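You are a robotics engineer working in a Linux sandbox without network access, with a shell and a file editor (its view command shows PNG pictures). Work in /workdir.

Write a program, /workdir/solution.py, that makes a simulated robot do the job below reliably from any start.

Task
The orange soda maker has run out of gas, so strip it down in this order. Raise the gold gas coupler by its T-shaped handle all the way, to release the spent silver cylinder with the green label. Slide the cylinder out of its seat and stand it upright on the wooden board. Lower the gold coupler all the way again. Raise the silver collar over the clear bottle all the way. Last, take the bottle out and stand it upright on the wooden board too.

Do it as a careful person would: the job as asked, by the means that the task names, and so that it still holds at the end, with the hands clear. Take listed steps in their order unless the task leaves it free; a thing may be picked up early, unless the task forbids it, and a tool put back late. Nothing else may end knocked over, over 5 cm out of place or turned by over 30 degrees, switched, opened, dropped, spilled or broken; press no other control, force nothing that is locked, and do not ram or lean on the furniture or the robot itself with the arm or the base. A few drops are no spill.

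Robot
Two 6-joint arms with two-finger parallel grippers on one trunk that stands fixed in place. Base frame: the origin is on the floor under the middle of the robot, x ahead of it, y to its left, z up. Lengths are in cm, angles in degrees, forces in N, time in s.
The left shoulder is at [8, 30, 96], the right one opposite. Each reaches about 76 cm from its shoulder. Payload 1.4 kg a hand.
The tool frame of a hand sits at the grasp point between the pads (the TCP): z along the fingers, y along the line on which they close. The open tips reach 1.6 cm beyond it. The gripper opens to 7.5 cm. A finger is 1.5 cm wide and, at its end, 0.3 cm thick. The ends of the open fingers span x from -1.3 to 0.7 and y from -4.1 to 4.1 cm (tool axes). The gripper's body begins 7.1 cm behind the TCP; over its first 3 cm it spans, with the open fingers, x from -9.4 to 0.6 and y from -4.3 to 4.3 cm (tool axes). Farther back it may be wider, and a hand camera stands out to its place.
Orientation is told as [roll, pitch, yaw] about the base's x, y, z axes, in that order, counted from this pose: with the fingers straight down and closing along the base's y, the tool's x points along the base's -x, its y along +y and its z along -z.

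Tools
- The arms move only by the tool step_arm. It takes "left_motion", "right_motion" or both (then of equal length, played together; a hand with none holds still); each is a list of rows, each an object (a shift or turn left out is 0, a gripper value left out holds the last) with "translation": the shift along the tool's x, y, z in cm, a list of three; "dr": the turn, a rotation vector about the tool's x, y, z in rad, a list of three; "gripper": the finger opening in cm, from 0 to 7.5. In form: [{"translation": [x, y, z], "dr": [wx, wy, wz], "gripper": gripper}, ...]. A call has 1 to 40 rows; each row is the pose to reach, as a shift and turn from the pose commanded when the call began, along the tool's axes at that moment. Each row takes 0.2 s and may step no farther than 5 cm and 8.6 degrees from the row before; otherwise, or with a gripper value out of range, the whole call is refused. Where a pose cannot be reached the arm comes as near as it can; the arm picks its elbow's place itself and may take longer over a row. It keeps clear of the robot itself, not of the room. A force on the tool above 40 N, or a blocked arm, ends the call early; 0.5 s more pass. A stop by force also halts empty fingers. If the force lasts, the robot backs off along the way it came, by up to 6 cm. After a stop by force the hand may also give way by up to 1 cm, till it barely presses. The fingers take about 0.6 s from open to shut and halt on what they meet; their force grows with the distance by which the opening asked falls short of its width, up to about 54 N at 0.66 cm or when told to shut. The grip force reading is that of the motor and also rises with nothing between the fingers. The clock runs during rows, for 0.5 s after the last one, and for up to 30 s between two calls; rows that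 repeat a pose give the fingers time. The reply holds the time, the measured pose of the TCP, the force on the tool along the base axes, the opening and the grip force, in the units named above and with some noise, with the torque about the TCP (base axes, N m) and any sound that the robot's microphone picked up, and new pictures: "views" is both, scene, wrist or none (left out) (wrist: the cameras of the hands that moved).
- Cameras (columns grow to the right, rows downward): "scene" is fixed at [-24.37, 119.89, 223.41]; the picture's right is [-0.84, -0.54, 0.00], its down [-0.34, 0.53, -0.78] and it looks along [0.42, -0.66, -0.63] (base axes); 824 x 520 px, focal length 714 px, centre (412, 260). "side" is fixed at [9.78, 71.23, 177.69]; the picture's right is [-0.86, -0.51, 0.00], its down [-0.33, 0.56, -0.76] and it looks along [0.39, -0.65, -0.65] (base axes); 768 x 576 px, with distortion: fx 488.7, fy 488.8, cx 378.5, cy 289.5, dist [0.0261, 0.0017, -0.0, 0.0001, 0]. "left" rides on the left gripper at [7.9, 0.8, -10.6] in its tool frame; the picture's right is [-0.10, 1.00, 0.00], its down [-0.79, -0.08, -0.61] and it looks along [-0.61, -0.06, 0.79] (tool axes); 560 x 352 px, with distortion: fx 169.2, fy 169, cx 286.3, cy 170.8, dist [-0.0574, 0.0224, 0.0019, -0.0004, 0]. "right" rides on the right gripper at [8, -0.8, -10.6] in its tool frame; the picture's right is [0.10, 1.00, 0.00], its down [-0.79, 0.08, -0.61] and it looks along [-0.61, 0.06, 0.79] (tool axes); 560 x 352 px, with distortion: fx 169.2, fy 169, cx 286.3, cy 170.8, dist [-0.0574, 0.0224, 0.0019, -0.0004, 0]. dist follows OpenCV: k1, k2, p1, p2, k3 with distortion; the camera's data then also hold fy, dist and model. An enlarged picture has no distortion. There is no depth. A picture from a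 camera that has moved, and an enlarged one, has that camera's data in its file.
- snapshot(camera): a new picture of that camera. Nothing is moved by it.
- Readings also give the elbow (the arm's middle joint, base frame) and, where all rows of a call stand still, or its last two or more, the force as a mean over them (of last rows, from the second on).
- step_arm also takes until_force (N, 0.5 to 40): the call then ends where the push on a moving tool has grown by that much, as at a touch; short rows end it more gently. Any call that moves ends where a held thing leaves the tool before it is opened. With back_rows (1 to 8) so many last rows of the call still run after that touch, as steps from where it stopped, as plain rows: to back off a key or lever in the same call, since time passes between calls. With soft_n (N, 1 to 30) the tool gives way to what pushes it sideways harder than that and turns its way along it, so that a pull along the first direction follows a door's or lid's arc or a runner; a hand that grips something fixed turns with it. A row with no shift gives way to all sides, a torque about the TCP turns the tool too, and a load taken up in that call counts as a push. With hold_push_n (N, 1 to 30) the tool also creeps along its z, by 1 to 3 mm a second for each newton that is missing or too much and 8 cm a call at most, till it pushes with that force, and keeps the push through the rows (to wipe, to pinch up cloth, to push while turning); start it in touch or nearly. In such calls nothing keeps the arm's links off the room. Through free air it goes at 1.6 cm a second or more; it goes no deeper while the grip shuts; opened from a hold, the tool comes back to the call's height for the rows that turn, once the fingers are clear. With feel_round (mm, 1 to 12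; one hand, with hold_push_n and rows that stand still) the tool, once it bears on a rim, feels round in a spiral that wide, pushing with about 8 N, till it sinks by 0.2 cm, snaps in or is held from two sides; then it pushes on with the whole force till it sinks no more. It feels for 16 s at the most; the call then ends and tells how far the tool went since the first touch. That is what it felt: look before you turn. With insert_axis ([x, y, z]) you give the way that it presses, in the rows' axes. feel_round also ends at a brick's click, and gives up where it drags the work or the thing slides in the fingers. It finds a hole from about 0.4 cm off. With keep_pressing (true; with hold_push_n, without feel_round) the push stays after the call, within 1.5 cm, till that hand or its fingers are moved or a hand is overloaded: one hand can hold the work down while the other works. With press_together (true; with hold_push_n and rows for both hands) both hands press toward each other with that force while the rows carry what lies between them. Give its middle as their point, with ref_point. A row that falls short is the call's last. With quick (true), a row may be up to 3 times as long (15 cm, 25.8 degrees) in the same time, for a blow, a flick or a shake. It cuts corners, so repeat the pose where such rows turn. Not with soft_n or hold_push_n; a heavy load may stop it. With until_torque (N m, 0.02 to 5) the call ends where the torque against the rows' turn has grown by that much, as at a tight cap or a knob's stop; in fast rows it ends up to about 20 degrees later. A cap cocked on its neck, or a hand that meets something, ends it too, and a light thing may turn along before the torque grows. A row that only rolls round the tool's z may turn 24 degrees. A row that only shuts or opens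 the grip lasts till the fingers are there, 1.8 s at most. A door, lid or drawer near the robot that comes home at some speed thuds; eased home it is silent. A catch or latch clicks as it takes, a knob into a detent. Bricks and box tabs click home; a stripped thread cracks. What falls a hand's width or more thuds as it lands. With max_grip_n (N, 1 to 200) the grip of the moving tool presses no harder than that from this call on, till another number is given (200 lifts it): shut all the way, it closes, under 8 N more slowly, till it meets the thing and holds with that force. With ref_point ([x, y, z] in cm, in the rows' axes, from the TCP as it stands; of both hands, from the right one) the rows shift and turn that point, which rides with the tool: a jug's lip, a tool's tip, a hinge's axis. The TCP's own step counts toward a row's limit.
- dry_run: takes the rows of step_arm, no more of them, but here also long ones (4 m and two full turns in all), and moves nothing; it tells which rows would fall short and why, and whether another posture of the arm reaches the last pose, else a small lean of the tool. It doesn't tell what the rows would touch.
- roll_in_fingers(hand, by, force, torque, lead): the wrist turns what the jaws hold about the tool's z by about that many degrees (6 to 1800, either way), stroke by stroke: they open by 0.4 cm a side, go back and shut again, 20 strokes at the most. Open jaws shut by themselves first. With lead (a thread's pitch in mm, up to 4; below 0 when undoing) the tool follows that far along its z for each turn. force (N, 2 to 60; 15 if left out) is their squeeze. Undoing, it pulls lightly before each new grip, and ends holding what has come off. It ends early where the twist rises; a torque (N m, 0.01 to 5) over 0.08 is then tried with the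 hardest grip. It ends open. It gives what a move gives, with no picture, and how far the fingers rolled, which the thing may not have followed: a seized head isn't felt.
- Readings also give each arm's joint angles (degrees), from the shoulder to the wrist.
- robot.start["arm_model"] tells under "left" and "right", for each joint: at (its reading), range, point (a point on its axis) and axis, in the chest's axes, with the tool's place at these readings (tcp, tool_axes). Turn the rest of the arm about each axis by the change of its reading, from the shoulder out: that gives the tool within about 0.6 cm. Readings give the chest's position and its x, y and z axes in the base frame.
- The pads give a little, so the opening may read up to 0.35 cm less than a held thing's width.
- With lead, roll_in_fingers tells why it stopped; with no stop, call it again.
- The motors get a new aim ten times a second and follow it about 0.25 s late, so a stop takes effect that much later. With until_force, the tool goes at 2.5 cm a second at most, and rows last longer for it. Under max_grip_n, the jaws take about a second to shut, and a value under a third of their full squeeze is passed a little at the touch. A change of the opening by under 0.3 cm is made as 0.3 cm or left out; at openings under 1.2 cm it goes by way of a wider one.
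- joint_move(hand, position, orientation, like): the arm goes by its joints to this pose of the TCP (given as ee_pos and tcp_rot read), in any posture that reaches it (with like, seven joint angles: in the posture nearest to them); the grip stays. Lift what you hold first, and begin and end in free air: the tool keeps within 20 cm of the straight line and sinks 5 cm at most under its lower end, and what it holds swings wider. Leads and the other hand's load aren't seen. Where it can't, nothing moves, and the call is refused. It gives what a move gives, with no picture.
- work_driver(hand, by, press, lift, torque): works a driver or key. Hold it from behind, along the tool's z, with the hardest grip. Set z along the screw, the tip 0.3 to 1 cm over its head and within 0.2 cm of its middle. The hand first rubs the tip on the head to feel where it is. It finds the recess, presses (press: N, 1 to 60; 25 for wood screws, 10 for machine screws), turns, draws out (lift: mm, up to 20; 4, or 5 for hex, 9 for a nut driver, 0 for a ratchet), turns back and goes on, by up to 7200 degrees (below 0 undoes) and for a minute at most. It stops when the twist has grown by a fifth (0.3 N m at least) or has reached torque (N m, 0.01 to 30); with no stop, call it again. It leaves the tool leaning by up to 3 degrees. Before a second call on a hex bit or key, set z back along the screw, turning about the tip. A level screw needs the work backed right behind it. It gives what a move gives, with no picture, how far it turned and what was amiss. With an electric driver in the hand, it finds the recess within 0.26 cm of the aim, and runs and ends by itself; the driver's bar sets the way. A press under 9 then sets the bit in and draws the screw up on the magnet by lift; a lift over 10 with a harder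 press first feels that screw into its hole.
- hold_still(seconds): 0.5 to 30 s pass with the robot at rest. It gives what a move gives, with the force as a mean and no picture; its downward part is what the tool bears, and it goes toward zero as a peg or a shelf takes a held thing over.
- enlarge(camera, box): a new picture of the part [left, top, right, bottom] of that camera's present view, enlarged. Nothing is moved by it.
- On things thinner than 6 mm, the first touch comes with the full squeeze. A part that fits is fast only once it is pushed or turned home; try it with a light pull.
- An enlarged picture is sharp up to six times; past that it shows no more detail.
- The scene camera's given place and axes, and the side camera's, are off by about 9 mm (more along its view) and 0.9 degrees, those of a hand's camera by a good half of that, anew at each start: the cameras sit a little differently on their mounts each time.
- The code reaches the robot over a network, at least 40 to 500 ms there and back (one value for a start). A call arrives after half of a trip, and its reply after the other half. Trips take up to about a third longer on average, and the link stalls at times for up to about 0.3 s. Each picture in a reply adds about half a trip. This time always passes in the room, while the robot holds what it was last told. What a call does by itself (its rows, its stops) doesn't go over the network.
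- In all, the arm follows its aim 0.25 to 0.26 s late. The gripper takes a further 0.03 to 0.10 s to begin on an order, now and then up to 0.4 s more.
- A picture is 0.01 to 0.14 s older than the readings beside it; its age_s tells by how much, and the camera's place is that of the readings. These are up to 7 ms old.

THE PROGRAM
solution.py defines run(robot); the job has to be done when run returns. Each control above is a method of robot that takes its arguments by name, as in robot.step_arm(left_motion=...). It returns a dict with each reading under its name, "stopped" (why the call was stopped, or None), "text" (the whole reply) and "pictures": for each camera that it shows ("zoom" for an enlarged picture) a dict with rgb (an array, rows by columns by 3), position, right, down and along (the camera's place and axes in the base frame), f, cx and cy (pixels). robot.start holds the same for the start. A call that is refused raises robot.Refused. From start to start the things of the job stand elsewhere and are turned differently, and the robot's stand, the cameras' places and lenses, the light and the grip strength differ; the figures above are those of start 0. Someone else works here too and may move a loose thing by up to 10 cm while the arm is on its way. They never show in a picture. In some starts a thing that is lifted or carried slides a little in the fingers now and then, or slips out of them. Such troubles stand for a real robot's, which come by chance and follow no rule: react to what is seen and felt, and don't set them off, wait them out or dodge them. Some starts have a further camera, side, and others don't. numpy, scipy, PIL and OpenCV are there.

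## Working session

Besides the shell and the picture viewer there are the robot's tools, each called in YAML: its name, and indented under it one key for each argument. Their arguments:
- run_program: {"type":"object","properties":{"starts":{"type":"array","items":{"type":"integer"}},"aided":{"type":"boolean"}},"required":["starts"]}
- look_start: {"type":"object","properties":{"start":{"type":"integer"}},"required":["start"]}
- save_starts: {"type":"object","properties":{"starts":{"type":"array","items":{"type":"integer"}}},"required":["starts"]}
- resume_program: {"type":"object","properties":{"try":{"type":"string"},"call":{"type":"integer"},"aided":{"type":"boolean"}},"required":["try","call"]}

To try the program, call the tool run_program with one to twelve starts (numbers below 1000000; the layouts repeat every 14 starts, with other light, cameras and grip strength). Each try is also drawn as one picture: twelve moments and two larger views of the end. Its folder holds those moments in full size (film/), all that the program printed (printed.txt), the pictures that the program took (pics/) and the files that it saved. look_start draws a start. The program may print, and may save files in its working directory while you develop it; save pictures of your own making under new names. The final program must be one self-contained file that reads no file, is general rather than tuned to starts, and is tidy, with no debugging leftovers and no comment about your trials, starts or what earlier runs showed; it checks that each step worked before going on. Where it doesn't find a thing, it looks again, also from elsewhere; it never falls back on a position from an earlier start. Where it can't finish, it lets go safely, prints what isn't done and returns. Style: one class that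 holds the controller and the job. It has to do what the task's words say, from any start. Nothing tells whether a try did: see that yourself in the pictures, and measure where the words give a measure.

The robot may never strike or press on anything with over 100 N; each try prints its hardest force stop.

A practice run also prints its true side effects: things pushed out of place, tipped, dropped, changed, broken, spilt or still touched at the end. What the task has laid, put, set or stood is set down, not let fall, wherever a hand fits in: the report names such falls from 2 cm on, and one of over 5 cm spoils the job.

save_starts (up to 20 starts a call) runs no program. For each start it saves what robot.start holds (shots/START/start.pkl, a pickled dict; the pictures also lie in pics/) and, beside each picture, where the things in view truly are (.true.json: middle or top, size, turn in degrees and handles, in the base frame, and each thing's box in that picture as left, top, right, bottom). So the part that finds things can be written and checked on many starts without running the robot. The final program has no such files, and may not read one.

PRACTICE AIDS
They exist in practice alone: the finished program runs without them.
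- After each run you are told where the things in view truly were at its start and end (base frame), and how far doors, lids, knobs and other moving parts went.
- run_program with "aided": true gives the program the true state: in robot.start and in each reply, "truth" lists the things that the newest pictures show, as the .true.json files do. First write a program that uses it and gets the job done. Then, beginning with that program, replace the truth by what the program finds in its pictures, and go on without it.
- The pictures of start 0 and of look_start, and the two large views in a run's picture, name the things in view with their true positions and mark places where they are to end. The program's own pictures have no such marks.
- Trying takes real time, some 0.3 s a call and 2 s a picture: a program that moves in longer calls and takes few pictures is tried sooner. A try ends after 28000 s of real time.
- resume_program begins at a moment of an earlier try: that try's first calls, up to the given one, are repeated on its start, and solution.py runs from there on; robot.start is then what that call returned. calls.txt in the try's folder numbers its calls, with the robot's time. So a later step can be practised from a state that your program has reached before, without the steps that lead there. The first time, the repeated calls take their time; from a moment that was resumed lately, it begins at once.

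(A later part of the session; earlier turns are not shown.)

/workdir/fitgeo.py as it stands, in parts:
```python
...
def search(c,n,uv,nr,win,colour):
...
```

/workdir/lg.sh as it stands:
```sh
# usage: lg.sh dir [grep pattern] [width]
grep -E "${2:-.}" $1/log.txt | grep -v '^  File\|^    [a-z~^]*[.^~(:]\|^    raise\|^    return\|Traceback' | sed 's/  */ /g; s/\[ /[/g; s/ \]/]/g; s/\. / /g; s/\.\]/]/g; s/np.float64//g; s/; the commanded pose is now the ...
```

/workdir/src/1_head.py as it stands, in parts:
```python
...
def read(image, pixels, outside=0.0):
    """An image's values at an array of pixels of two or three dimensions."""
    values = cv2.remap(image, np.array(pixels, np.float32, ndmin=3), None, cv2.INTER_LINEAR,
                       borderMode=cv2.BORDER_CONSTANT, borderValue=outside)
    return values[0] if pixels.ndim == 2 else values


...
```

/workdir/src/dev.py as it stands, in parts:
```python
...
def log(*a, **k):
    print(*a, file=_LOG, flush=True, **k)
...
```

run_program:
  starts: [53,52,55,56,57,58,59,60,61,62,63,64]
  aided: true

```text
start 53: the program ran to its end; ended at 400 s after 196 calls; force stops 0; side effects: none; picture: runs/035_start53/film.png
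truly, at the start (base frame, cm): gas coupler middle [60.7, -12.5, 121.3], slid to -0.0 (shut 0.0, open 5.2); gas cylinder middle [63.0, -12.5, 106.2], turned 180.0 degrees; wooden board middle [64.9, 28.8, 92.1], turned 94.0 degrees; soda maker collar middle [63.0, 3.4, 116.6], slid to 4.5 (shut 0.0, open 4.5); soda bottle middle [63.0, 2.2, 103.8], turned 180.0 degrees; dish cloth middle [58.2, -48.2, 91.1], its own corners [[48.8, -38.4, 91.1], [48.3, -57.1, 91.1], [67.1, -57.7, 91.1], [67.6, -39.1, 91.1]], 100% lying open; cutlery drawer middle [70.7, 28.0, 77.1], slid to 0.0 (shut 0.0, open 41.0); candle drawer middle [70.4, -37.0, 76.9], slid to 0.0 (shut 0.0, open 41.0); ice drawer middle [73.0, -38.0, 95.5], slid to 0.0 (shut 0.0, open 14.0); ice button middle [67.5, -32.0, 113.0], slid to -0.0 (shut 0.0, open 0.2); milk jug middle [65.3, 57.1, 96.0], turned -80.0 degrees; soda maker middle [63.0, -4.0, 109.5], turned 180.0 degrees; wrapping drawer middle [70.7, 28.0, 61.2], slid to 0.0 (shut 0.0, open 41.0); ice maker middle [84.0, -38.0, 104.5], turned -90.0 degrees
truly, at the end (base frame, cm): gas coupler middle [61.5, -11.3, 121.3], slid to -0.0 (shut 0.0, open 5.2); gas cylinder middle [67.0, 33.9, 106.8], turned -155.0 degrees; wooden board middle [64.9, 28.8, 92.1], turned 94.0 degrees; soda maker collar middle [63.0, 4.8, 121.1], slid to 0.01 (shut 0.0, open 4.5); soda bottle middle [59.0, 20.6, 104.4], turned 180.0 degrees
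truly, parts that move: gas coupler slides from 0 (shut) to 52 (open) mm: -0 at the start, -0 to 52 on the way, -0 at the end; soda maker collar slides from 0 (shut) to 45 (open) mm: 45 at the start, -0 to 45 on the way, 0.1 at the end; cutlery drawer slides from 0 (shut) to 410 (open) mm: 0 at the start, 0 to 0 on the way, 0 at the end; candle drawer slides from 0 (shut) to 410 (open) mm: 0 at the start, 0 to 0 on the way, 0 at the end; ice drawer slides from 0 (shut) to 140 (open) mm: 0 at the start, 0 to 0 on the way, 0 at the end; ice button slides from 0 (shut) to 2 (open) mm: -0 at the start, -0 to -0 on the way, -0 at the end; wrapping drawer slides from 0 (shut) to 410 (open) mm: 0 at the start, 0 to 0 on the way, 0 at the end; fizz button slides from 0 (shut) to 2 (open) mm: -0 at the start, -0 to -0 on the way, -0 at the end
The soda maker is stripped down.

start 52: the program ran to its end; ended at 460 s after 194 calls; force stops 1, the hardest at 40 N; side effects: none; picture: runs/035_start52/film.png
truly, at the start (base frame, cm): gas coupler middle [65.7, -12.5, 121.3], slid to -0.0 (shut 0.0, open 5.2); gas cylinder middle [68.0, -12.5, 106.2], turned 180.0 degrees; wooden board middle [64.1, 28.2, 92.1], turned -88.0 degrees; soda maker collar middle [68.0, 3.4, 116.6], slid to 4.5 (shut 0.0, open 4.5); soda bottle middle [68.0, 2.2, 103.8], turned 180.0 degrees; dish cloth middle [63.2, -48.2, 91.1], its own corners [[53.8, -38.4, 91.1], [53.3, -57.1, 91.1], [72.1, -57.7, 91.1], [72.6, -39.1, 91.1]], 100% lying open; cutlery drawer middle [75.7, 28.0, 77.1], slid to 0.0 (shut 0.0, open 41.0); candle drawer middle [75.4, -37.0, 76.9], slid to 0.0 (shut 0.0, open 41.0); ice drawer middle [78.0, -38.0, 95.5], slid to 0.0 (shut 0.0, open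 14.0); ice button middle [72.5, -32.0, 113.0], slid to -0.0 (shut 0.0, open 0.2); milk jug middle [70.3, 57.1, 96.0], turned -80.0 degrees; soda maker middle [68.0, -4.0, 109.5], turned 180.0 degrees
truly, at the end (base frame, cm): gas coupler middle [66.0, -12.6, 121.3], slid to -0.0 (shut 0.0, open 5.2); gas cylinder middle [67.1, 33.5, 106.8], turned -157.0 degrees; wooden board middle [64.1, 28.2, 92.1], turned -88.0 degrees; soda maker collar middle [68.6, 3.3, 121.0], slid to 0.09 (shut 0.0, open 4.5); soda bottle middle [62.2, 19.0, 104.4], turned 179.0 degrees
truly, parts that move: gas coupler slides from 0 (shut) to 52 (open) mm: -0 at the start, -0 to 52 on the way, -0 at the end; soda maker collar slides from 0 (shut) to 45 (open) mm: 45 at the start, 0 to 45 on the way, 0.9 at the end; cutlery drawer slides from 0 (shut) to 410 (open) mm: 0 at the start, 0 to 0 on the way, 0 at the end; candle drawer slides from 0 (shut) to 410 (open) mm: 0 at the start, 0 to 0 on the way, 0 at the end; ice drawer slides from 0 (shut) to 140 (open) mm: 0 at the start, 0 to 0 on the way, 0 at the end; ice button slides from 0 (shut) to 2 (open) mm: -0 at the start, -0 to -0 on the way, -0 at the end; fizz button slides from 0 (shut) to 2 (open) mm: -0 at the start, -0 to -0 on the way, -0 at the end; froth button slides from 0 (shut) to 2 (open) mm: -0 at the start, -0 to -0 on the way, -0 at the end
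The soda maker is stripped down.

start 55: the program ran to its end; ended at 424 s after 194 calls; force stops 0; side effects: none; picture: runs/035_start55/film.png
truly, at the start (base frame, cm): gas coupler middle [60.7, -17.5, 121.3], slid to -0.0 (shut 0.0, open 5.2); gas cylinder middle [63.0, -17.5, 106.2], turned 180.0 degrees; wooden board middle [65.1, 24.5, 92.1], turned 99.0 degrees; soda maker collar middle [63.0, -1.6, 116.6], slid to 4.5 (shut 0.0, open 4.5); soda bottle middle [63.0, -2.8, 103.8], turned 180.0 degrees; dish cloth middle [58.2, -53.2, 91.1], its own corners [[48.8, -43.4, 91.1], [48.3, -62.1, 91.1], [67.1, -62.7, 91.1], [67.6, -44.1, 91.1]], 100% lying open; cutlery drawer middle [70.7, 23.0, 77.1], slid to 0.0 (shut 0.0, open 41.0); candle drawer middle [70.4, -42.0, 76.9], slid to 0.0 (shut 0.0, open 41.0); milk jug middle [65.3, 52.1, 96.0], turned -80.0 degrees; ice drawer middle [73.0, -43.0, 95.5], slid to 0.0 (shut 0.0, open 14.0); ice button middle [67.5, -37.0, 113.0], slid to -0.0 (shut 0.0, open 0.2); soda maker middle [63.0, -9.0, 109.5], turned 180.0 degrees; wrapping drawer middle [70.7, 23.0, 61.2], slid to 0.0 (shut 0.0, open 41.0)
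truly, at the end (base frame, cm): gas coupler middle [61.5, -17.1, 121.3], slid to -0.0 (shut 0.0, open 5.2); gas cylinder middle [67.4, 29.3, 106.8], turned -157.0 degrees; wooden board middle [65.1, 24.5, 92.1], turned 99.0 degrees; soda maker collar middle [63.8, -1.1, 121.1], slid to 0.02 (shut 0.0, open 4.5); soda bottle middle [60.4, 15.7, 104.4], turned 176.0 degrees
truly, parts that move: gas coupler slides from 0 (shut) to 52 (open) mm: -0 at the start, -0 to 52 on the way, -0 at the end; soda maker collar slides from 0 (shut) to 45 (open) mm: 45 at the start, 0 to 45 on the way, 0.2 at the end; cutlery drawer slides from 0 (shut) to 410 (open) mm: 0 at the start, 0 to 0 on the way, 0 at the end; candle drawer slides from 0 (shut) to 410 (open) mm: 0 at the start, 0 to 0 on the way, 0 at the end; ice drawer slides from 0 (shut) to 140 (open) mm: 0 at the start, 0 to 0 on the way, 0 at the end; ice button slides from 0 (shut) to 2 (open) mm: -0 at the start, -0 to -0 on the way, -0 at the end; wrapping drawer slides from 0 (shut) to 410 (open) mm: 0 at the start, 0 to 0 on the way, 0 at the end; fizz button slides from 0 (shut) to 2 (open) mm: -0 at the start, -0 to -0 on the way, -0 at the end
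The soda maker is stripped down.

start 56: the program ran to its end; ended at 421 s after 205 calls; force stops 1, the hardest at 40 N; side effects: none; picture: runs/035_start56/film.png
truly, at the start (base frame, cm): gas coupler middle [60.7, -12.5, 121.3], slid to -0.0 (shut 0.0, open 5.2); gas cylinder middle [63.0, -12.5, 106.2], turned 180.0 degrees; wooden board middle [61.5, 29.6, 92.1], turned 94.0 degrees; soda maker collar middle [63.0, 3.4, 116.6], slid to 4.5 (shut 0.0, open 4.5); soda bottle middle [63.0, 2.2, 103.8], turned 180.0 degrees; dish cloth middle [58.2, -48.2, 91.1], its own corners [[48.8, -38.4, 91.1], [48.3, -57.1, 91.1], [67.1, -57.7, 91.1], [67.6, -39.1, 91.1]], 100% lying open; cutlery drawer middle [70.7, 28.0, 77.1], slid to 0.0 (shut 0.0, open 41.0); candle drawer middle [70.4, -37.0, 76.9], slid to 0.0 (shut 0.0, open 41.0); ice drawer middle [73.0, -38.0, 95.5], slid to 0.0 (shut 0.0, open 14.0); ice button middle [67.5, -32.0, 113.0], slid to -0.0 (shut 0.0, open 0.2); milk jug middle [65.3, 57.1, 96.0], turned -80.0 degrees; soda maker middle [63.0, -4.0, 109.5], turned 180.0 degrees; wrapping drawer middle [70.7, 28.0, 61.2], slid to 0.0 (shut 0.0, open 41.0); ice maker middle [84.0, -38.0, 104.5], turned -90.0 degrees
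truly, at the end (base frame, cm): gas coupler middle [60.0, -13.2, 121.3], slid to -0.0 (shut 0.0, open 5.2); gas cylinder middle [67.0, 32.8, 106.8], turned -159.0 degrees; wooden board middle [61.5, 29.6, 92.1], turned 94.0 degrees; soda maker collar middle [63.4, 2.5, 121.1], slid to 0.02 (shut 0.0, open 4.5); soda bottle middle [57.6, 20.4, 104.4], turned -178.0 degrees
truly, parts that move: gas coupler slides from 0 (shut) to 52 (open) mm: -0 at the start, -0 to 52 on the way, -0 at the end; soda maker collar slides from 0 (shut) to 45 (open) mm: 45 at the start, 0 to 45 on the way, 0.2 at the end; cutlery drawer slides from 0 (shut) to 410 (open) mm: 0 at the start, 0 to 0 on the way, 0 at the end; candle drawer slides from 0 (shut) to 410 (open) mm: 0 at the start, 0 to 0 on the way, 0 at the end; ice drawer slides from 0 (shut) to 140 (open) mm: 0 at the start, 0 to 0 on the way, 0 at the end; ice button slides from 0 (shut) to 2 (open) mm: -0 at the start, -0 to -0 on the way, -0 at the end; wrapping drawer slides from 0 (shut) to 410 (open) mm: 0 at the start, 0 to 0 on the way, 0 at the end; fizz button slides from 0 (shut) to 2 (open) mm: -0 at the start, -0 to -0 on the way, -0 at the end
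The soda maker is stripped down.

start 57: the program ran to its end; ended at 404 s after 204 calls; force stops 2, the hardest at 40 N; side effects: none; picture: runs/035_start57/film.png
truly, at the start (base frame, cm): gas coupler middle [55.7, -17.5, 121.3], slid to -0.0 (shut 0.0, open 5.2); gas cylinder middle [58.0, -17.5, 106.2], turned 180.0 degrees; wooden board middle [56.6, 26.9, 92.1], turned 179.0 degrees; soda maker collar middle [58.0, -1.6, 116.6], slid to 4.5 (shut 0.0, open 4.5); soda bottle middle [58.0, -2.8, 103.8], turned 180.0 degrees; dish cloth middle [53.2, -53.2, 91.1], its own corners [[43.8, -43.4, 91.1], [43.3, -62.1, 91.1], [62.1, -62.7, 91.1], [62.6, -44.1, 91.1]], 100% lying open; cutlery drawer middle [65.7, 23.0, 77.1], slid to 0.0 (shut 0.0, open 41.0); candle drawer middle [65.4, -42.0, 76.9], slid to 0.0 (shut 0.0, open 41.0); ice drawer middle [68.0, -43.0, 95.5], slid to 0.0 (shut 0.0, open 14.0); soda maker middle [58.0, -9.0, 109.5], turned 180.0 degrees; ice button middle [62.5, -37.0, 113.0], slid to -0.0 (shut 0.0, open 0.2); milk jug middle [60.3, 52.1, 96.0], turned -80.0 degrees; wrapping drawer middle [65.7, 23.0, 61.2], slid to 0.0 (shut 0.0, open 41.0)
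truly, at the end (base frame, cm): gas coupler middle [56.0, -16.6, 121.3], slid to -0.0 (shut 0.0, open 5.2); gas cylinder middle [66.3, 30.3, 106.8], turned -149.0 degrees; wooden board middle [56.6, 26.9, 92.1], turned 179.0 degrees; soda maker collar middle [57.5, -0.6, 121.1], slid to 0.01 (shut 0.0, open 4.5); soda bottle middle [50.0, 20.7, 104.4], turned 178.0 degrees; dish cloth middle [53.2, -53.2, 91.1], its own corners [[43.8, -43.4, 91.1], [43.3, -62.1, 91.1], [62.1, -62.7, 91.1], [62.6, -44.1, 91.1]], 100% lying open
truly, parts that move: gas coupler slides from 0 (shut) to 52 (open) mm: -0 at the start, -0 to 52 on the way, -0 at the end; soda maker collar slides from 0 (shut) to 45 (open) mm: 45 at the start, -0 to 45 on the way, 0.1 at the end; cutlery drawer slides from 0 (shut) to 410 (open) mm: 0 at the start, 0 to 0 on the way, 0 at the end; candle drawer slides from 0 (shut) to 410 (open) mm: 0 at the start, 0 to 0 on the way, 0 at the end; ice drawer slides from 0 (shut) to 140 (open) mm: 0 at the start, 0 to 0 on the way, 0 at the end; ice button slides from 0 (shut) to 2 (open) mm: -0 at the start, -0 to -0 on the way, -0 at the end; wrapping drawer slides from 0 (shut) to 410 (open) mm: 0 at the start, 0 to 0 on the way, 0 at the end; fizz button slides from 0 (shut) to 2 (open) mm: -0 at the start, -0 to -0 on the way, -0 at the end
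The soda maker is stripped down.

start 58: the program ran to its end; ended at 364 s after 191 calls; force stops 0; side effects: none; picture: runs/035_start58/film.png
truly, at the start (base frame, cm): gas coupler middle [60.7, -17.5, 121.3], slid to -0.0 (shut 0.0, open 5.2); gas cylinder middle [63.0, -17.5, 106.2], turned 180.0 degrees; wooden board middle [63.0, 23.4, 92.1], turned 2.0 degrees; soda maker collar middle [63.0, -1.6, 116.6], slid to 4.5 (shut 0.0, open 4.5); soda bottle middle [63.0, -2.8, 103.8], turned 180.0 degrees; dish cloth middle [58.2, -53.2, 91.1], its own corners [[48.8, -43.4, 91.1], [48.3, -62.1, 91.1], [67.1, -62.7, 91.1], [67.6, -44.1, 91.1]], 100% lying open; candle drawer middle [70.4, -42.0, 76.9], slid to 0.0 (shut 0.0, open 41.0); ice drawer middle [73.0, -43.0, 95.5], slid to 0.0 (shut 0.0, open 14.0); ice button middle [67.5, -37.0, 113.0], slid to -0.0 (shut 0.0, open 0.2); soda maker middle [63.0, -9.0, 109.5], turned 180.0 degrees; cutlery drawer middle [70.7, 23.0, 77.1], slid to 0.0 (shut 0.0, open 41.0); milk jug middle [65.3, 52.1, 96.0], turned -80.0 degrees
truly, at the end (base frame, cm): gas coupler middle [60.7, -17.6, 121.3], slid to -0.0 (shut 0.0, open 5.2); gas cylinder middle [68.0, 29.1, 106.8], turned -153.0 degrees; wooden board middle [63.0, 23.4, 92.1], turned 1.0 degrees; soda maker collar middle [63.4, -1.7, 121.1], slid to 0.01 (shut 0.0, open 4.5); soda bottle middle [56.5, 17.3, 104.4], turned 175.0 degrees
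truly, parts that move: gas coupler slides from 0 (shut) to 52 (open) mm: -0 at the start, -0 to 52 on the way, -0 at the end; soda maker collar slides from 0 (shut) to 45 (open) mm: 45 at the start, 0 to 45 on the way, 0.1 at the end; candle drawer slides from 0 (shut) to 410 (open) mm: 0 at the start, 0 to 0 on the way, 0 at the end; ice drawer slides from 0 (shut) to 140 (open) mm: 0 at the start, 0 to 0 on the way, 0 at the end; ice button slides from 0 (shut) to 2 (open) mm: -0 at the start, -0 to -0 on the way, -0 at the end; cutlery drawer slides from 0 (shut) to 410 (open) mm: 0 at the start, 0 to 0 on the way, 0 at the end; fizz button slides from 0 (shut) to 2 (open) mm: -0 at the start, -0 to -0 on the way, -0 at the end; froth button slides from 0 (shut) to 2 (open) mm: -0 at the start, -0 to -0 on the way, -0 at the end
The soda maker is stripped down.

start 59: the program ran to its end; ended at 482 s after 221 calls; force stops 4, the hardest at 40 N; side effects: none; picture: runs/035_start59/film.png
truly, at the start (base frame, cm): gas coupler middle [60.7, -17.5, 121.3], slid to -0.0 (shut 0.0, open 5.2); gas cylinder middle [63.0, -17.5, 106.2], turned 180.0 degrees; wooden board middle [62.1, 24.8, 92.1], turned -180.0 degrees; soda maker collar middle [63.0, -1.6, 116.6], slid to 4.5 (shut 0.0, open 4.5); soda bottle middle [63.0, -2.8, 103.8], turned 180.0 degrees; dish cloth middle [58.2, -53.2, 91.1], its own corners [[48.8, -43.4, 91.1], [48.3, -62.1, 91.1], [67.1, -62.7, 91.1], [67.6, -44.1, 91.1]], 100% lying open; candle drawer middle [70.4, -42.0, 76.9], slid to 0.0 (shut 0.0, open 41.0); ice drawer middle [73.0, -43.0, 95.5], slid to 0.0 (shut 0.0, open 14.0); ice button middle [67.5, -37.0, 113.0], slid to -0.0 (shut 0.0, open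 0.2); soda maker middle [63.0, -9.0, 109.5], turned 180.0 degrees; cutlery drawer middle [70.7, 23.0, 77.1], slid to 0.0 (shut 0.0, open 41.0); milk jug middle [65.3, 52.1, 96.0], turned -80.0 degrees
truly, at the end (base frame, cm): gas coupler middle [60.6, -16.9, 121.3], slid to -0.0 (shut 0.0, open 5.2); gas cylinder middle [67.0, 29.9, 106.8], turned -157.0 degrees; wooden board middle [62.1, 24.8, 92.1], turned -180.0 degrees; soda maker collar middle [63.0, -1.0, 121.1], slid to 0.02 (shut 0.0, open 4.5); soda bottle middle [56.6, 18.5, 104.4], turned 175.0 degrees
truly, parts that move: gas coupler slides from 0 (shut) to 52 (open) mm: -0 at the start, -0 to 52 on the way, -0 at the end; soda maker collar slides from 0 (shut) to 45 (open) mm: 45 at the start, -0 to 45 on the way, 0.2 at the end; candle drawer slides from 0 (shut) to 410 (open) mm: 0 at the start, 0 to 0 on the way, 0 at the end; ice drawer slides from 0 (shut) to 140 (open) mm: 0 at the start, 0 to 0 on the way, 0 at the end; ice button slides from 0 (shut) to 2 (open) mm: -0 at the start, -0 to -0 on the way, -0 at the end; cutlery drawer slides from 0 (shut) to 410 (open) mm: 0 at the start, 0 to 0 on the way, 0 at the end; fizz button slides from 0 (shut) to 2 (open) mm: -0 at the start, -0 to -0 on the way, -0 at the end; froth button slides from 0 (shut) to 2 (open) mm: -0 at the start, -0 to -0 on the way, -0 at the end
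Setback: stopped in row 11 (left hand): the held thing left the tool; the commanded pose is now the measured one
The soda maker is stripped down.

start 60: the program ran to its end; ended at 358 s after 196 calls; force stops 2, the hardest at 40 N; side effects: none; picture: runs/035_start60/film.png
truly, at the start (base frame, cm): gas coupler middle [65.7, -12.5, 121.3], slid to -0.0 (shut 0.0, open 5.2); gas cylinder middle [68.0, -12.5, 106.2], turned 180.0 degrees; wooden board middle [67.7, 29.8, 92.1], turned 179.0 degrees; soda maker collar middle [68.0, 3.4, 116.6], slid to 4.5 (shut 0.0, open 4.5); soda bottle middle [68.0, 2.2, 103.8], turned 180.0 degrees; dish cloth middle [63.2, -48.2, 91.1], its own corners [[53.8, -38.4, 91.1], [53.3, -57.1, 91.1], [72.1, -57.7, 91.1], [72.6, -39.1, 91.1]], 100% lying open; cutlery drawer middle [75.7, 28.0, 77.1], slid to 0.0 (shut 0.0, open 41.0); candle drawer middle [75.4, -37.0, 76.9], slid to 0.0 (shut 0.0, open 41.0); ice drawer middle [78.0, -38.0, 95.5], slid to 0.0 (shut 0.0, open 14.0); ice button middle [72.5, -32.0, 113.0], slid to -0.0 (shut 0.0, open 0.2); milk jug middle [70.3, 57.1, 96.0], turned -80.0 degrees; soda maker middle [68.0, -4.0, 109.5], turned 180.0 degrees
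truly, at the end (base frame, cm): gas coupler middle [65.7, -12.7, 121.3], slid to -0.0 (shut 0.0, open 5.2); gas cylinder middle [68.2, 35.2, 106.8], turned -158.0 degrees; wooden board middle [67.7, 29.8, 92.1], turned 179.0 degrees; soda maker collar middle [68.4, 3.2, 121.1], slid to 0.02 (shut 0.0, open 4.5); soda bottle middle [58.1, 23.8, 104.5], turned -178.0 degrees
truly, parts that move: gas coupler slides from 0 (shut) to 52 (open) mm: -0 at the start, -0 to 52 on the way, -0 at the end; soda maker collar slides from 0 (shut) to 45 (open) mm: 45 at the start, 0 to 45 on the way, 0.2 at the end; cutlery drawer slides from 0 (shut) to 410 (open) mm: 0 at the start, 0 to 0 on the way, 0 at the end; candle drawer slides from 0 (shut) to 410 (open) mm: 0 at the start, 0 to 0 on the way, 0 at the end; ice drawer slides from 0 (shut) to 140 (open) mm: 0 at the start, 0 to 0 on the way, 0 at the end; ice button slides from 0 (shut) to 2 (open) mm: -0 at the start, -0 to -0 on the way, -0 at the end; fizz button slides from 0 (shut) to 2 (open) mm: -0 at the start, -0 to -0 on the way, -0 at the end; froth button slides from 0 (shut) to 2 (open) mm: -0 at the start, -0 to -0 on the way, -0 at the end
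The soda maker is stripped down.

start 61: the program ran to its end; ended at 427 s after 196 calls; force stops 2, the hardest at 40 N; side effects: none; picture: runs/035_start61/film.png
truly, at the start (base frame, cm): gas coupler middle [60.7, -12.5, 121.3], slid to -0.0 (shut 0.0, open 5.2); gas cylinder middle [63.0, -12.5, 106.2], turned 180.0 degrees; wooden board middle [63.3, 30.1, 92.1], turned 87.0 degrees; soda maker collar middle [63.0, 3.4, 116.6], slid to 4.5 (shut 0.0, open 4.5); soda bottle middle [63.0, 2.2, 103.8], turned 180.0 degrees; dish cloth middle [58.2, -48.2, 91.1], its own corners [[48.8, -38.4, 91.1], [48.3, -57.1, 91.1], [67.1, -57.7, 91.1], [67.6, -39.1, 91.1]], 100% lying open; cutlery drawer middle [70.7, 28.0, 77.1], slid to 0.0 (shut 0.0, open 41.0); candle drawer middle [70.4, -37.0, 76.9], slid to 0.0 (shut 0.0, open 41.0); ice drawer middle [73.0, -38.0, 95.5], slid to 0.0 (shut 0.0, open 14.0); ice button middle [67.5, -32.0, 113.0], slid to -0.0 (shut 0.0, open 0.2); milk jug middle [65.3, 57.1, 96.0], turned -80.0 degrees; wrapping drawer middle [70.7, 28.0, 61.2], slid to 0.0 (shut 0.0, open 41.0); soda maker middle [63.0, -4.0, 109.5], turned 180.0 degrees; ice maker middle [84.0, -38.0, 104.5], turned -90.0 degrees
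truly, at the end (base frame, cm): gas coupler middle [60.5, -12.8, 121.3], slid to -0.0 (shut 0.0, open 5.2); gas cylinder middle [67.5, 35.1, 106.8], turned -155.0 degrees; wooden board middle [63.3, 30.1, 92.1], turned 87.0 degrees; soda maker collar middle [63.3, 3.1, 121.1], slid to 0.01 (shut 0.0, open 4.5); soda bottle middle [56.7, 20.4, 104.4], turned 177.0 degrees
truly, parts that move: gas coupler slides from 0 (shut) to 52 (open) mm: -0 at the start, -0 to 52 on the way, -0 at the end; soda maker collar slides from 0 (shut) to 45 (open) mm: 45 at the start, 0 to 45 on the way, 0.1 at the end; cutlery drawer slides from 0 (shut) to 410 (open) mm: 0 at the start, 0 to 0 on the way, 0 at the end; candle drawer slides from 0 (shut) to 410 (open) mm: 0 at the start, 0 to 0 on the way, 0 at the end; ice drawer slides from 0 (shut) to 140 (open) mm: 0 at the start, 0 to 0 on the way, 0 at the end; ice button slides from 0 (shut) to 2 (open) mm: -0 at the start, -0 to -0 on the way, -0 at the end; wrapping drawer slides from 0 (shut) to 410 (open) mm: 0 at the start, 0 to 0 on the way, 0 at the end; fizz button slides from 0 (shut) to 2 (open) mm: -0 at the start, -0 to -0 on the way, -0 at the end
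The soda maker is stripped down.

start 62: the program ran to its end; ended at 375 s after 193 calls; force stops 0; side effects: none; picture: runs/035_start62/film.png
truly, at the start (base frame, cm): gas coupler middle [60.7, -17.5, 121.3], slid to -0.0 (shut 0.0, open 5.2); gas cylinder middle [63.0, -17.5, 106.2], turned 180.0 degrees; wooden board middle [61.6, 24.7, 92.1], turned -177.0 degrees; soda maker collar middle [63.0, -1.6, 116.6], slid to 4.5 (shut 0.0, open 4.5); soda bottle middle [63.0, -2.8, 103.8], turned 180.0 degrees; dish cloth middle [58.2, -53.2, 91.1], its own corners [[48.8, -43.4, 91.1], [48.3, -62.1, 91.1], [67.1, -62.7, 91.1], [67.6, -44.1, 91.1]], 100% lying open; candle drawer middle [70.4, -42.0, 76.9], slid to 0.0 (shut 0.0, open 41.0); ice drawer middle [73.0, -43.0, 95.5], slid to 0.0 (shut 0.0, open 14.0); ice button middle [67.5, -37.0, 113.0], slid to -0.0 (shut 0.0, open 0.2); soda maker middle [63.0, -9.0, 109.5], turned 180.0 degrees; milk jug middle [65.3, 52.1, 96.0], turned -80.0 degrees; cutlery drawer middle [70.7, 23.0, 77.1], slid to 0.0 (shut 0.0, open 41.0)
truly, at the end (base frame, cm): gas coupler middle [61.0, -16.9, 121.3], slid to -0.0 (shut 0.0, open 5.2); gas cylinder middle [66.9, 30.7, 106.8], turned -151.0 degrees; wooden board middle [61.6, 24.7, 92.1], turned -177.0 degrees; soda maker collar middle [63.3, -1.0, 121.1], slid to 0.01 (shut 0.0, open 4.5); soda bottle middle [56.4, 18.5, 104.4], turned 178.0 degrees
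truly, parts that move: gas coupler slides from 0 (shut) to 52 (open) mm: -0 at the start, -0 to 52 on the way, -0 at the end; soda maker collar slides from 0 (shut) to 45 (open) mm: 45 at the start, -0 to 45 on the way, 0.1 at the end; candle drawer slides from 0 (shut) to 410 (open) mm: 0 at the start, 0 to 0 on the way, 0 at the end; ice drawer slides from 0 (shut) to 140 (open) mm: 0 at the start, 0 to 0 on the way, 0 at the end; ice button slides from 0 (shut) to 2 (open) mm: -0 at the start, -0 to -0 on the way, -0 at the end; cutlery drawer slides from 0 (shut) to 410 (open) mm: 0 at the start, 0 to 0 on the way, 0 at the end; fizz button slides from 0 (shut) to 2 (open) mm: -0 at the start, -0 to -0 on the way, -0 at the end
The soda maker is stripped down.

start 63: the program ran to its end; ended at 437 s after 200 calls; force stops 0; side effects: none; picture: runs/035_start63/film.png
truly, at the start (base frame, cm): gas coupler middle [60.7, -17.5, 121.3], slid to -0.0 (shut 0.0, open 5.2); gas cylinder middle [63.0, -17.5, 106.2], turned 180.0 degrees; wooden board middle [62.2, 28.1, 92.1], turned 179.0 degrees; soda maker collar middle [63.0, -1.6, 116.6], slid to 4.5 (shut 0.0, open 4.5); soda bottle middle [63.0, -2.8, 103.8], turned 180.0 degrees; dish cloth middle [58.2, -53.2, 91.1], its own corners [[48.8, -43.4, 91.1], [48.3, -62.1, 91.1], [67.1, -62.7, 91.1], [67.6, -44.1, 91.1]], 100% lying open; candle drawer middle [70.4, -42.0, 76.9], slid to 0.0 (shut 0.0, open 41.0); ice drawer middle [73.0, -43.0, 95.5], slid to 0.0 (shut 0.0, open 14.0); ice button middle [67.5, -37.0, 113.0], slid to -0.0 (shut 0.0, open 0.2); soda maker middle [63.0, -9.0, 109.5], turned 180.0 degrees; milk jug middle [65.3, 52.1, 96.0], turned -80.0 degrees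; cutlery drawer middle [70.7, 23.0, 77.1], slid to 0.0 (shut 0.0, open 41.0)
truly, at the end (base frame, cm): gas coupler middle [60.8, -17.5, 121.3], slid to -0.0 (shut 0.0, open 5.2); gas cylinder middle [68.3, 29.6, 106.8], turned -153.0 degrees; wooden board middle [62.2, 28.1, 92.1], turned 179.0 degrees; soda maker collar middle [63.5, -1.6, 121.1], slid to 0.03 (shut 0.0, open 4.5); soda bottle middle [55.8, 22.5, 104.4], turned -179.0 degrees
truly, parts that move: gas coupler slides from 0 (shut) to 52 (open) mm: -0 at the start, -0 to 52 on the way, -0 at the end; soda maker collar slides from 0 (shut) to 45 (open) mm: 45 at the start, 0 to 45 on the way, 0.3 at the end; candle drawer slides from 0 (shut) to 410 (open) mm: 0 at the start, 0 to 0 on the way, 0 at the end; ice drawer slides from 0 (shut) to 140 (open) mm: 0 at the start, 0 to 0 on the way, 0 at the end; ice button slides from 0 (shut) to 2 (open) mm: -0 at the start, -0 to -0 on the way, -0 at the end; cutlery drawer slides from 0 (shut) to 410 (open) mm: 0 at the start, 0 to 0 on the way, 0 at the end; fizz button slides from 0 (shut) to 2 (open) mm: -0 at the start, -0 to -0 on the way, -0 at the end; froth button slides from 0 (shut) to 2 (open) mm: -0 at the start, -0 to -0 on the way, -0 at the end
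The soda maker is stripped down.

start 64: the program ran to its end; ended at 365 s after 197 calls; force stops 1, the hardest at 40 N; side effects: none; picture: runs/035_start64/film.png
truly, at the start (base frame, cm): gas coupler middle [60.7, -22.5, 121.3], slid to -0.0 (shut 0.0, open 5.2); gas cylinder middle [63.0, -22.5, 106.2], turned 180.0 degrees; wooden board middle [60.6, 20.7, 92.1], turned -90.0 degrees; soda maker collar middle [63.0, -6.6, 116.6], slid to 4.5 (shut 0.0, open 4.5); soda bottle middle [63.0, -7.8, 103.8], turned 180.0 degrees; milk jug middle [65.3, 47.1, 96.0], turned -80.0 degrees; dish cloth middle [58.2, -58.2, 91.1], its own corners [[48.8, -48.4, 91.1], [48.3, -67.1, 91.1], [67.1, -67.7, 91.1], [67.6, -49.1, 91.1]], 100% lying open; cutlery drawer middle [70.7, 18.0, 77.1], slid to 0.0 (shut 0.0, open 41.0); soda maker middle [63.0, -14.0, 109.5], turned 180.0 degrees; candle drawer middle [70.4, -47.0, 76.9], slid to 0.0 (shut 0.0, open 41.0); ice drawer middle [73.0, -48.0, 95.5], slid to 0.0 (shut 0.0, open 14.0); ice button middle [67.5, -42.0, 113.0], slid to -0.0 (shut 0.0, open 0.2); wrapping drawer middle [70.7, 18.0, 61.2], slid to 0.0 (shut 0.0, open 41.0)
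truly, at the end (base frame, cm): gas coupler middle [60.4, -21.2, 121.3], slid to -0.0 (shut 0.0, open 5.2); gas cylinder middle [65.5, 24.3, 106.8], turned -159.0 degrees; wooden board middle [60.6, 20.7, 92.1], turned -90.0 degrees; soda maker collar middle [63.9, -5.5, 121.1], slid to 0.01 (shut 0.0, open 4.5); soda bottle middle [58.4, 10.9, 104.4], turned 169.0 degrees
truly, parts that move: gas coupler slides from 0 (shut) to 52 (open) mm: -0 at the start, -0 to 52 on the way, -0 at the end; soda maker collar slides from 0 (shut) to 45 (open) mm: 45 at the start, 0 to 45 on the way, 0.1 at the end; cutlery drawer slides from 0 (shut) to 410 (open) mm: 0 at the start, 0 to 0 on the way, 0 at the end; candle drawer slides from 0 (shut) to 410 (open) mm: 0 at the start, 0 to 0 on the way, 0 at the end; ice drawer slides from 0 (shut) to 140 (open) mm: 0 at the start, 0 to 0 on the way, 0 at the end; ice button slides from 0 (shut) to 2 (open) mm: -0 at the start, -0 to -0 on the way, -0 at the end; wrapping drawer slides from 0 (shut) to 410 (open) mm: 0 at the start, 0 to 0 on the way, 0 at the end; fizz button slides from 0 (shut) to 2 (open) mm: -0 at the start, -0 to -0 on the way, -0 at the end
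The soda maker is stripped down.
```

```bash
cd /workdir && python3 rep.py runs/035* | cut -c1-250; sh lg.sh runs/035_start52 . 175 | awk '/drive left collar/{f=1} f' | grep '^[0-9]* [0-9]*s l\|done drive\|>>' | sed 's/| m.*col /| col /; s/cyl\[.*//' | head -40
```

```text
035_start52 2camL 24N w12.8/2.1 rel[-11.3,7.5,-0.] rel[-1.9,39.,2.2] 24N 18N w12.8/2.6 rel[-6.7,23.1,2.2] | moved [ 0.5 -0.2] yaw -1 | low ['187:0.46', '129:0.56', '106:0.57'] | touch []
035_start53 2camL 24N w12.4/2.1 rel[-11.,6.8,-0.] rel[2.9,38.8,2.2] 24N 30N w12.4/2.5 rel[-3.2,23.5,2.2] | moved [0.4 1.3] yaw 3 | low ['172:0.57', '047:0.65', '106:0.65'] | touch []
035_start55 2camR 21N w12.4/2.1 rel[-10.9,6.7,-0.] rel[3.1,39.,2.2] 21N 21N w12.4/2.6 rel[-3.4,24.3,2.2] | moved [0.8 0.4] yaw 0 | low ['129:0.53', '046:0.54', '124:0.54'] | touch []
035_start56 2camL 30N w12.4/2.1 rel[-10.9,6.7,-0.] rel[1.6,38.8,2.2] 30N 18N w12.4/2.5 rel[-7.1,24.9,2.2] | moved [-0.1 -0.9] yaw -4 | low ['054:0.53', '191:0.53', '139:0.54'] | touch []
035_start57 2camL 27N w13.3/2.1 rel[-11.6,7.3,-0.] rel[7.5,40.4,2.2] 27N 30N w13.3/2.2 rel[-6.4,29.1,2.2] | moved [-0.1  1. ] yaw 3 | low ['133:0.52', '048:0.56', '019:0.59'] | touch []
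035_start58 2camL 27N w13.3/2.1 rel[-11.1,6.9,-0.] rel[3.4,39.,2.2] 27N 12N w13.3/2.4 rel[-7.2,26.4,2.2] | moved [ 0.2 -0.2] yaw -1 | low ['132:0.49', '127:0.56', '019:0.59'] | touch []
035_start59 2camO 27N w12.8/2.1 rel[-11.4,6.6,-0.] rel[1.7,40.3,2.2] 27N 21N SETBACK(stand_bottle stopped in row 11 (left hand): th) w12.8/2.2 rel[-6.9,26.8,2.2] | moved [0.  0.6] yaw -1 | low ['050:0.53', '186:0.56', '057:0.57'] | touch []
035_start60 2camO 18N w13.4/2.1 rel[-11.7,6.5,-0.] rel[-1.5,40.1,2.2] 18N 18N w13.4/2.6 rel[-11.1,27.7,2.2] | moved [ 0.2 -0.3] yaw -2 | low ['047:0.58', '143:0.59', '124:0.60'] | touch []
035_start61 2camR 27N w12.9/2.1 rel[-11.3,7.,-0.] rel[3.2,40.5,2.2] 27N 21N w12.9/2.2 rel[-7.3,24.6,2.2] | moved [ 0.1 -0.4] yaw -2 | low ['049:0.57', '110:0.58', '142:0.58'] | touch []
035_start62 2camO 21N w12.6/2.1 rel[-11.3,7.1,-0.] rel[3.5,40.3,2.2] 21N 24N w12.6/2.6 rel[-6.9,26.9,2.2] | moved [0.3 0.6] yaw 0 | low ['021:0.60', '179:0.61', '046:0.62'] | touch []
035_start63 2camL 21N w12.5/2.1 rel[-11.1,7.3,-0.] rel[3.5,39.5,2.2] 21N 18N w12.5/2.6 rel[-8.1,31.5,2.2] | moved [ 0.3 -0.1] yaw -1 | low ['135:0.51', '024:0.53', '052:0.54'] | touch []
035_start64 2camO 18N w12.8/2.1 rel[-11.4,6.5,-0.] rel[-2.6,38.7,2.2] 18N 21N w12.8/2.5 rel[-6.6,23.4,2.2] | moved [0.4 1.1] yaw -4 | low ['127:0.59', '190:0.59', '166:0.60'] | touch ['grasp:col@17:0.4']
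>> drive left collar 4.5 right @149
150 353s l n12 [0.5 13.3 25.2] [-67 0 91] lag [-0.2 0.9 2.5] F[-1 -2 -2] w1.17 | col 4.48 
151 356s l n11 [0.5 13.3 25.2] [-67 0 90] lag [-0.2 0.8 2.6] F[8 -3 1] w1.18 | col 4.48 
152 360s l n11 [0.5 13.4 25.2] [-67 0 90] lag [-0.2 0.8 2.6] F[9 -2 0] w1.17 | col 4.47 
153 363s l n11 [0.5 13.5 26.1] [-67 0 91] lag [-0.2 0.6 1.7] F[16 -2 4] w1.17 | col 3.57 
154 366s l n12 [0.4 13.7 27.6] [-66 0 91] lag [-0.1 0.5 1] F[7 -2 3] w1.17 | col 1.95 
155 370s l n12 [0.2 13.8 29.5] [-66 -1 91] lag [-0.1 0.4 0.7] F[12 -2 6] w1.17 | col 0.0 
156 374s l n12 [0.4 13.9 29.8] [-66 0 90] lag [-0.4 0.3 2.3] F[10 -2 1] w1.18 | col -0.0 
157 375s l n3 [0.3 13.7 29.6] [-66 0 90] lag [0.1 0.2 0.1] F[9 -2 2] w1.17 | col -0.0 
 done drive True {'coupler': 0.0, 'collar': (4.71)} {'coupler': 24.0, 'collar': 18.0} | col -0.0 
158 377s l n1 [0.3 13.8 29.5] [-66 0 90] lag [0 0.1 0.3] F[-3 0 -2] w2.98 | col 0.0 
159 379s l n8 [-8.5 19.9 29.3] [-66 1 89] lag [-0.3 0 0.6] F[6 0 3] w2.98 | col 0.09 
163 394s l n15 [-21.3 15.1 20.6] [-28 24 1] lag [-0 -0.1 0] F[-3 2 -4] w2.98 | col 0.09 
164 395s l n1 [-21.3 15.1 20.6] [-28 24 1] lag [-0 -0.1 0] F[0 1 0] w7.49 | col 0.09 
165 396s l n1 [-21.3 15.1 20.6] [-28 24 1] lag [-0 -0.1 0] F[1 0 0] w7.49 | col 0.09 
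>> find_slider collar @165
166 403s l n25 [-59.8 67.4 8.3] [82 56 4] lag [-0.1 0.5 0.3] F[-1 -6 -3] w7.49 | col 0.09 
>> survey @166
>> stand_bottle @168
169 410s l n13 [-41.1 37.8 20.3] [-13 36 7] lag [0.2 0 0.3] F[0 -2 -6] w7.49 | col 0.09 
170 413s l n10 [-21.1 15.4 20.2] [-28 25 0] lag [0.3 -0.3 0.1] F[2 0 2] w7.49 | col 0.09 
171 414s l n1 [-21.1 15.3 20.2] [-28 25 0] lag [0.3 -0.2 0.1] F[-1 0 -1] w7.49 | col 0.09 
>> pick left bottle -10 @171
>> grasp left bottle @171
172 416s l n1 [-21.3 15.9 21.4] [-28 27 0] lag [0.3 -0.2 0.1] F[-4 2 -2] w5.98 | col 0.09 
173 418s l n7 [-12.7 8.5 24.7] [-10 -12 0] lag [0.1 -0.2 -0.2] F[0 1 2] w5.98 | col 0.09 
174 419s l n1 [-12.7 8.5 24.8] [-10 -12 0] lag [0.2 -0.2 -0.4] F[-1 2 1] w5.98 | col 0.09 
175 421s l n2 [-6.6 7 23.1] [-11 -12 1] lag [0.4 0.1 0.1] F[-8 4 -1] w5.98 | col 0.09 
176 422s l n1 [-6.6 7 23.2] [-11 -12 1] lag [0.4 0.1 0] F[-6 3 -1] w5.98 | col 0.09 
177 424s l n2 [-4.1 7.1 23.8] [-10 -13 0] lag [0.3 -0 -0.5] F[-7 5 -1] w5.98 | col 0.09 
178 426s l n5 [0 6.3 22.9] [-9 -12 0] lag [0.3 -0.1 -0.6] F[-13 7 -2] w5.98 | col 0.09 
179 428s l n1 [0.1 6.3 22.9] [-9 -12 0] lag [0.2 -0.2 -0.6] F[-4 2 0] w4.10 | col 0.09 
180 430s l n1 [0.1 6.3 22.9] [-9 -12 0] lag [0.2 -0.2 -0.6] F[-3 1 0] w4.10 | col 0.09 
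181 433s l n11 [-3.9 8.7 23.6] [-10 -11 1] lag [-0.3 0.2 3.2] F[-1 -1 -4] w4.10 | col 0.09 
182 434s l n3 [-3.9 8.8 25] [-10 -11 0] lag [-0.4 0.2 2.9] F[0 -2 -4] w4.10 | col 0.09 
183 436s l n3 [-4 8.8 23.9] [-10 -11 0] lag [-0.3 0.1 2] F[3 -2 0] w4.10 | col 0.09 
>> carry left [-7.1 23.3 2.2] -9.0 @183
184 442s l n24 [-6.8 23.2 23.3] [-9 -12 0] lag [0.2 0.1 -0.6] F[-3 1 -1] w4.10 | col 0.09 
>> release left @186
187 445s l n1 [-6.8 23.2 23.3] [-9 -12 0] lag [0.2 0.1 -0.6] F[-3 0 0] w4.10 | col 0.09 
```

```bash
cd /workdir && for d in runs/02[4-9]* runs/03[45]*; do grep -o 'cp [-0-9.]* col [-0-9.]*' $d/log.txt | tail -1; done | sort | uniq -c | sort -k5 -n; python3 - <<'EOF'
import glob,re,numpy as np
out={'collar':[], 'coupler':[]}
for d in sorted(glob.glob('/workdir/runs/02[7-9]*')+glob.glob('/workdir/runs/03[45]*')):
    L=open(d+'/log.txt').read().split('\n')
    for i,l in enumerate(L):
        if l.startswith('>> find_slider'):
            m=re.search(r'seen (\S+) .*cp (\S+) col (\S+)',L[i+1]); n=l.split()[2]
            t=float(m[2]) if n=='coupler' else 4.5-float(m[3]); out[n].append((float(m[1])-t,t))
for n,v in out.items():
    v=np.array(v)
    for lab,s in (('up',v[:,1]>3),('down',v[:,1]<1)):
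        if s.any(): print(n,lab,s.sum(),np.percentile(v[s,0],[0,5,50,95,100]).round(2),'true',np.percentile(v[s,1],[0,5,50,95,100]).round(2))
EOF
```

```text
      1 cp -0.0 col 0.0
     42 cp -0.0 col 0.01
     10 cp -0.0 col 0.02
      1 cp -0.0 col 0.03
      3 cp -0.0 col 0.05
      1 cp -0.0 col 0.07
      2 cp -0.0 col 0.08
      1 cp -0.0 col 0.09
      1 cp -0.0 col 0.23
      1 cp -0.0 col 0.67
      1 cp 5.2 col 4.5
collar up 57 [-0.62 -0.35 -0.22  0.05  0.13] true [4.25 4.38 4.49 4.5  4.5 ]
coupler up 54 [-0.13 -0.05  0.12  0.39  0.46] true [5.2 5.2 5.2 5.2 5.2]
coupler down 53 [-0.29 -0.01  0.45  0.66  0.68] true [ 0. -0.  0.  0.  0.]
```

```bash
cd /workdir && for d in runs/02[4-9]* runs/03[45]*; do v=$(grep -o 'cp [-0-9.]* col [-0-9.]*' $d/log.txt | tail -1 | awk '{print $4}'); if python3 -c "import sys; sys.exit(0 if float('${v:-0}')>0.04 else 1)"; then echo "== $d $v"; sh lg.sh $d . 175 | awk '/drive left collar/{f=1} f' | grep '^[0-9]* [0-9]*s l\|done drive' | sed 's/| m.*col /| col /; s/cyl\[.*//; s/!!.*|/!! |/' | grep -A3 -B1 'done drive' | tail -5 | grep -v 'done drive' | cut -c1-110; fi; done
```

```text
== runs/024_start3 0.08
276 482s l n1 [0.1 13.9 29.4] [-68 2 90] lag [-0 0 -0.2] F[2 0 1] w1.22 | col 0.0 
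277 483s l n1 [0 13.9 29.1] [-68 3 89] lag [0 0 0.1] F[-3 1 -1] w3.04 | col 0.0 
278 486s l n8 [-8.3 20.1 28.4] [-67 4 88] lag [-0.7 0 1.3] F[6 -1 3] w3.04 | col 0.08 
282 499s l n15 [-21.6 15.1 20.9] [-28 24 1] lag [-0 -0.1 0.4] F[0 1 -1] w3.04 | col 0.08 
== runs/026_start11 0.67
230 389s l n3 [0.1 13.5 29.8] [-66 1 90] lag [0 0.1 0] F[4 0 0] w1.20 | col -0.0 
231 390s l n1 [0.1 13.5 29.6] [-66 2 89] lag [0 0.1 0.3] F[1 0 0] w3.00 | col 0.0 
232 392s l n8 [-8.7 19.4 30] [-66 2 89] lag [-0.3 0.2 0.2] F[7 0 3] w3.00 | col 0.0 
236 406s l n15 [-21.4 15.3 20.2] [-28 24 0] lag [0 -0.2 0] F[0 2 1] w3.00 | col 0.0 
== runs/026_start8 0.05
208 408s l n3 [0.7 13.3 29.9] [-68 2 89] lag [-0.1 0.2 0] F[-12 5 -6] w1.19 | col -0.0 
209 409s l n1 [0.7 13.3 29.7] [-68 2 88] lag [-0 0.2 0.2] F[-4 1 -1] w2.98 | col 0.0 
210 412s l n8 [-7.7 19.4 29.9] [-67 3 88] lag [-0.7 0.4 0.6] F[6 -3 2] w2.98 | col 0.04 
214 425s l n15 [-21.6 15.4 21] [-28 24 0] lag [-0.1 -0.1 -0.4] F[-1 1 -1] w2.98 | col 0.04 
== runs/029_start36 0.23
246 566s l n1 [-0.7 14.7 29.7] [-65 4 89] lag [-0.2 0.1 -0.2] F[0 0 0] w1.26 | col 0.22 
247 568s l n1 [-0.4 14.8 29.8] [-64 3 90] lag [-0.4 0.1 -0.2] F[3 -1 2] w2.97 | col 0.22 
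248 570s l n8 [-9.6 20.6 30.3] [-63 3 90] lag [-0.7 0 -0.2] F[4 -2 2] w2.97 | col 0.22 
253 585s l n15 [-20.7 15 20] [-28 24 1] lag [-1 0.1 -0.2] F[3 0 1] w2.97 | col 0.23 
== runs/029_start38 0.08
157 336s l n1 [-0 13.5 29.8] [-67 2 90] lag [-0 0 0] F[5 -1 2] w1.17 | col 0.0 
158 337s l n1 [0 13.6 29.6] [-67 2 90] lag [-0.1 -0 0.3] F[4 0 1] w2.96 | col 0.0 
159 340s l n8 [-8.7 19.8 29.8] [-66 3 88] lag [-0.5 -0.1 0.4] F[7 -1 2] w2.96 | col 0.07 
164 354s l n15 [-21.3 14.9 20.2] [-28 24 1] lag [-0.1 -0.1 0.2] F[1 1 -2] w2.96 | col 0.07 
== runs/029_start41 0.07
153 359s l n3 [-0.1 14.1 29.8] [-66 1 90] lag [0.1 -0 0] F[4 -1 2] w1.20 | col -0.0 
154 360s l n1 [-0 14 29.5] [-66 2 89] lag [0 -0 0.4] F[0 0 1] w2.99 | col 0.0 
155 362s l n8 [-8.9 20.1 30.1] [-66 2 89] lag [-0.3 0.1 0.2] F[6 -1 3] w2.99 | col 0.06 
159 376s l n15 [-21.3 15.2 20.5] [-28 24 0] lag [0 -0.1 -0.1] F[-3 3 -2] w2.99 | col 0.06 
== runs/034_start49 0.05
166 341s l n3 [0.1 14 30] [-66 2 89] lag [0 -0 0.1] F[-9 2 -4] w1.17 | col -0.0 
167 342s l n1 [0.1 14.1 30] [-66 2 89] lag [-0 -0.1 0.2] F[-8 2 -5] w2.97 | col 0.0 
168 344s l n8 [-8.7 20.1 30.7] [-64 1 89] lag [-0.5 -0 -0.1] F[7 -1 4] w2.97 | col 0.0 
173 358s l n15 [-21 14.9 20.3] [-28 24 0] lag [-0.5 0.1 -0.3] F[-4 4 -4] w2.97 | col 0.04 
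== runs/034_start50 0.05
155 311s l n3 [0.1 13.9 29.7] [-67 0 89] lag [0.1 0.1 0.1] F[6 -1 1] w1.17 | col -0.0 
156 312s l n1 [0.1 13.9 29.5] [-67 1 88] lag [0 0.1 0.3] F[-1 0 0] w2.97 | col 0.0 
157 314s l n8 [-8.7 19.9 29.7] [-66 1 88] lag [-0.3 0.3 0.5] F[7 -2 2] w2.97 | col 0.05 
161 327s l n15 [-21.4 15.3 20.8] [-28 24 0] lag [0 -0.1 -0.2] F[-3 2 -3] w2.97 | col 0.05 
== runs/034_start53 4.5
== runs/035_start52 0.09
157 375s l n3 [0.3 13.7 29.6] [-66 0 90] lag [0.1 0.2 0.1] F[9 -2 2] w1.17 | col -0.0 
158 377s l n1 [0.3 13.8 29.5] [-66 0 90] lag [0 0.1 0.3] F[-3 0 -2] w2.98 | col 0.0 
159 379s l n8 [-8.5 19.9 29.3] [-66 1 89] lag [-0.3 0 0.6] F[6 0 3] w2.98 | col 0.09 
163 394s l n15 [-21.3 15.1 20.6] [-28 24 1] lag [-0 -0.1 0] F[-3 2 -4] w2.98 | col 0.09 
```

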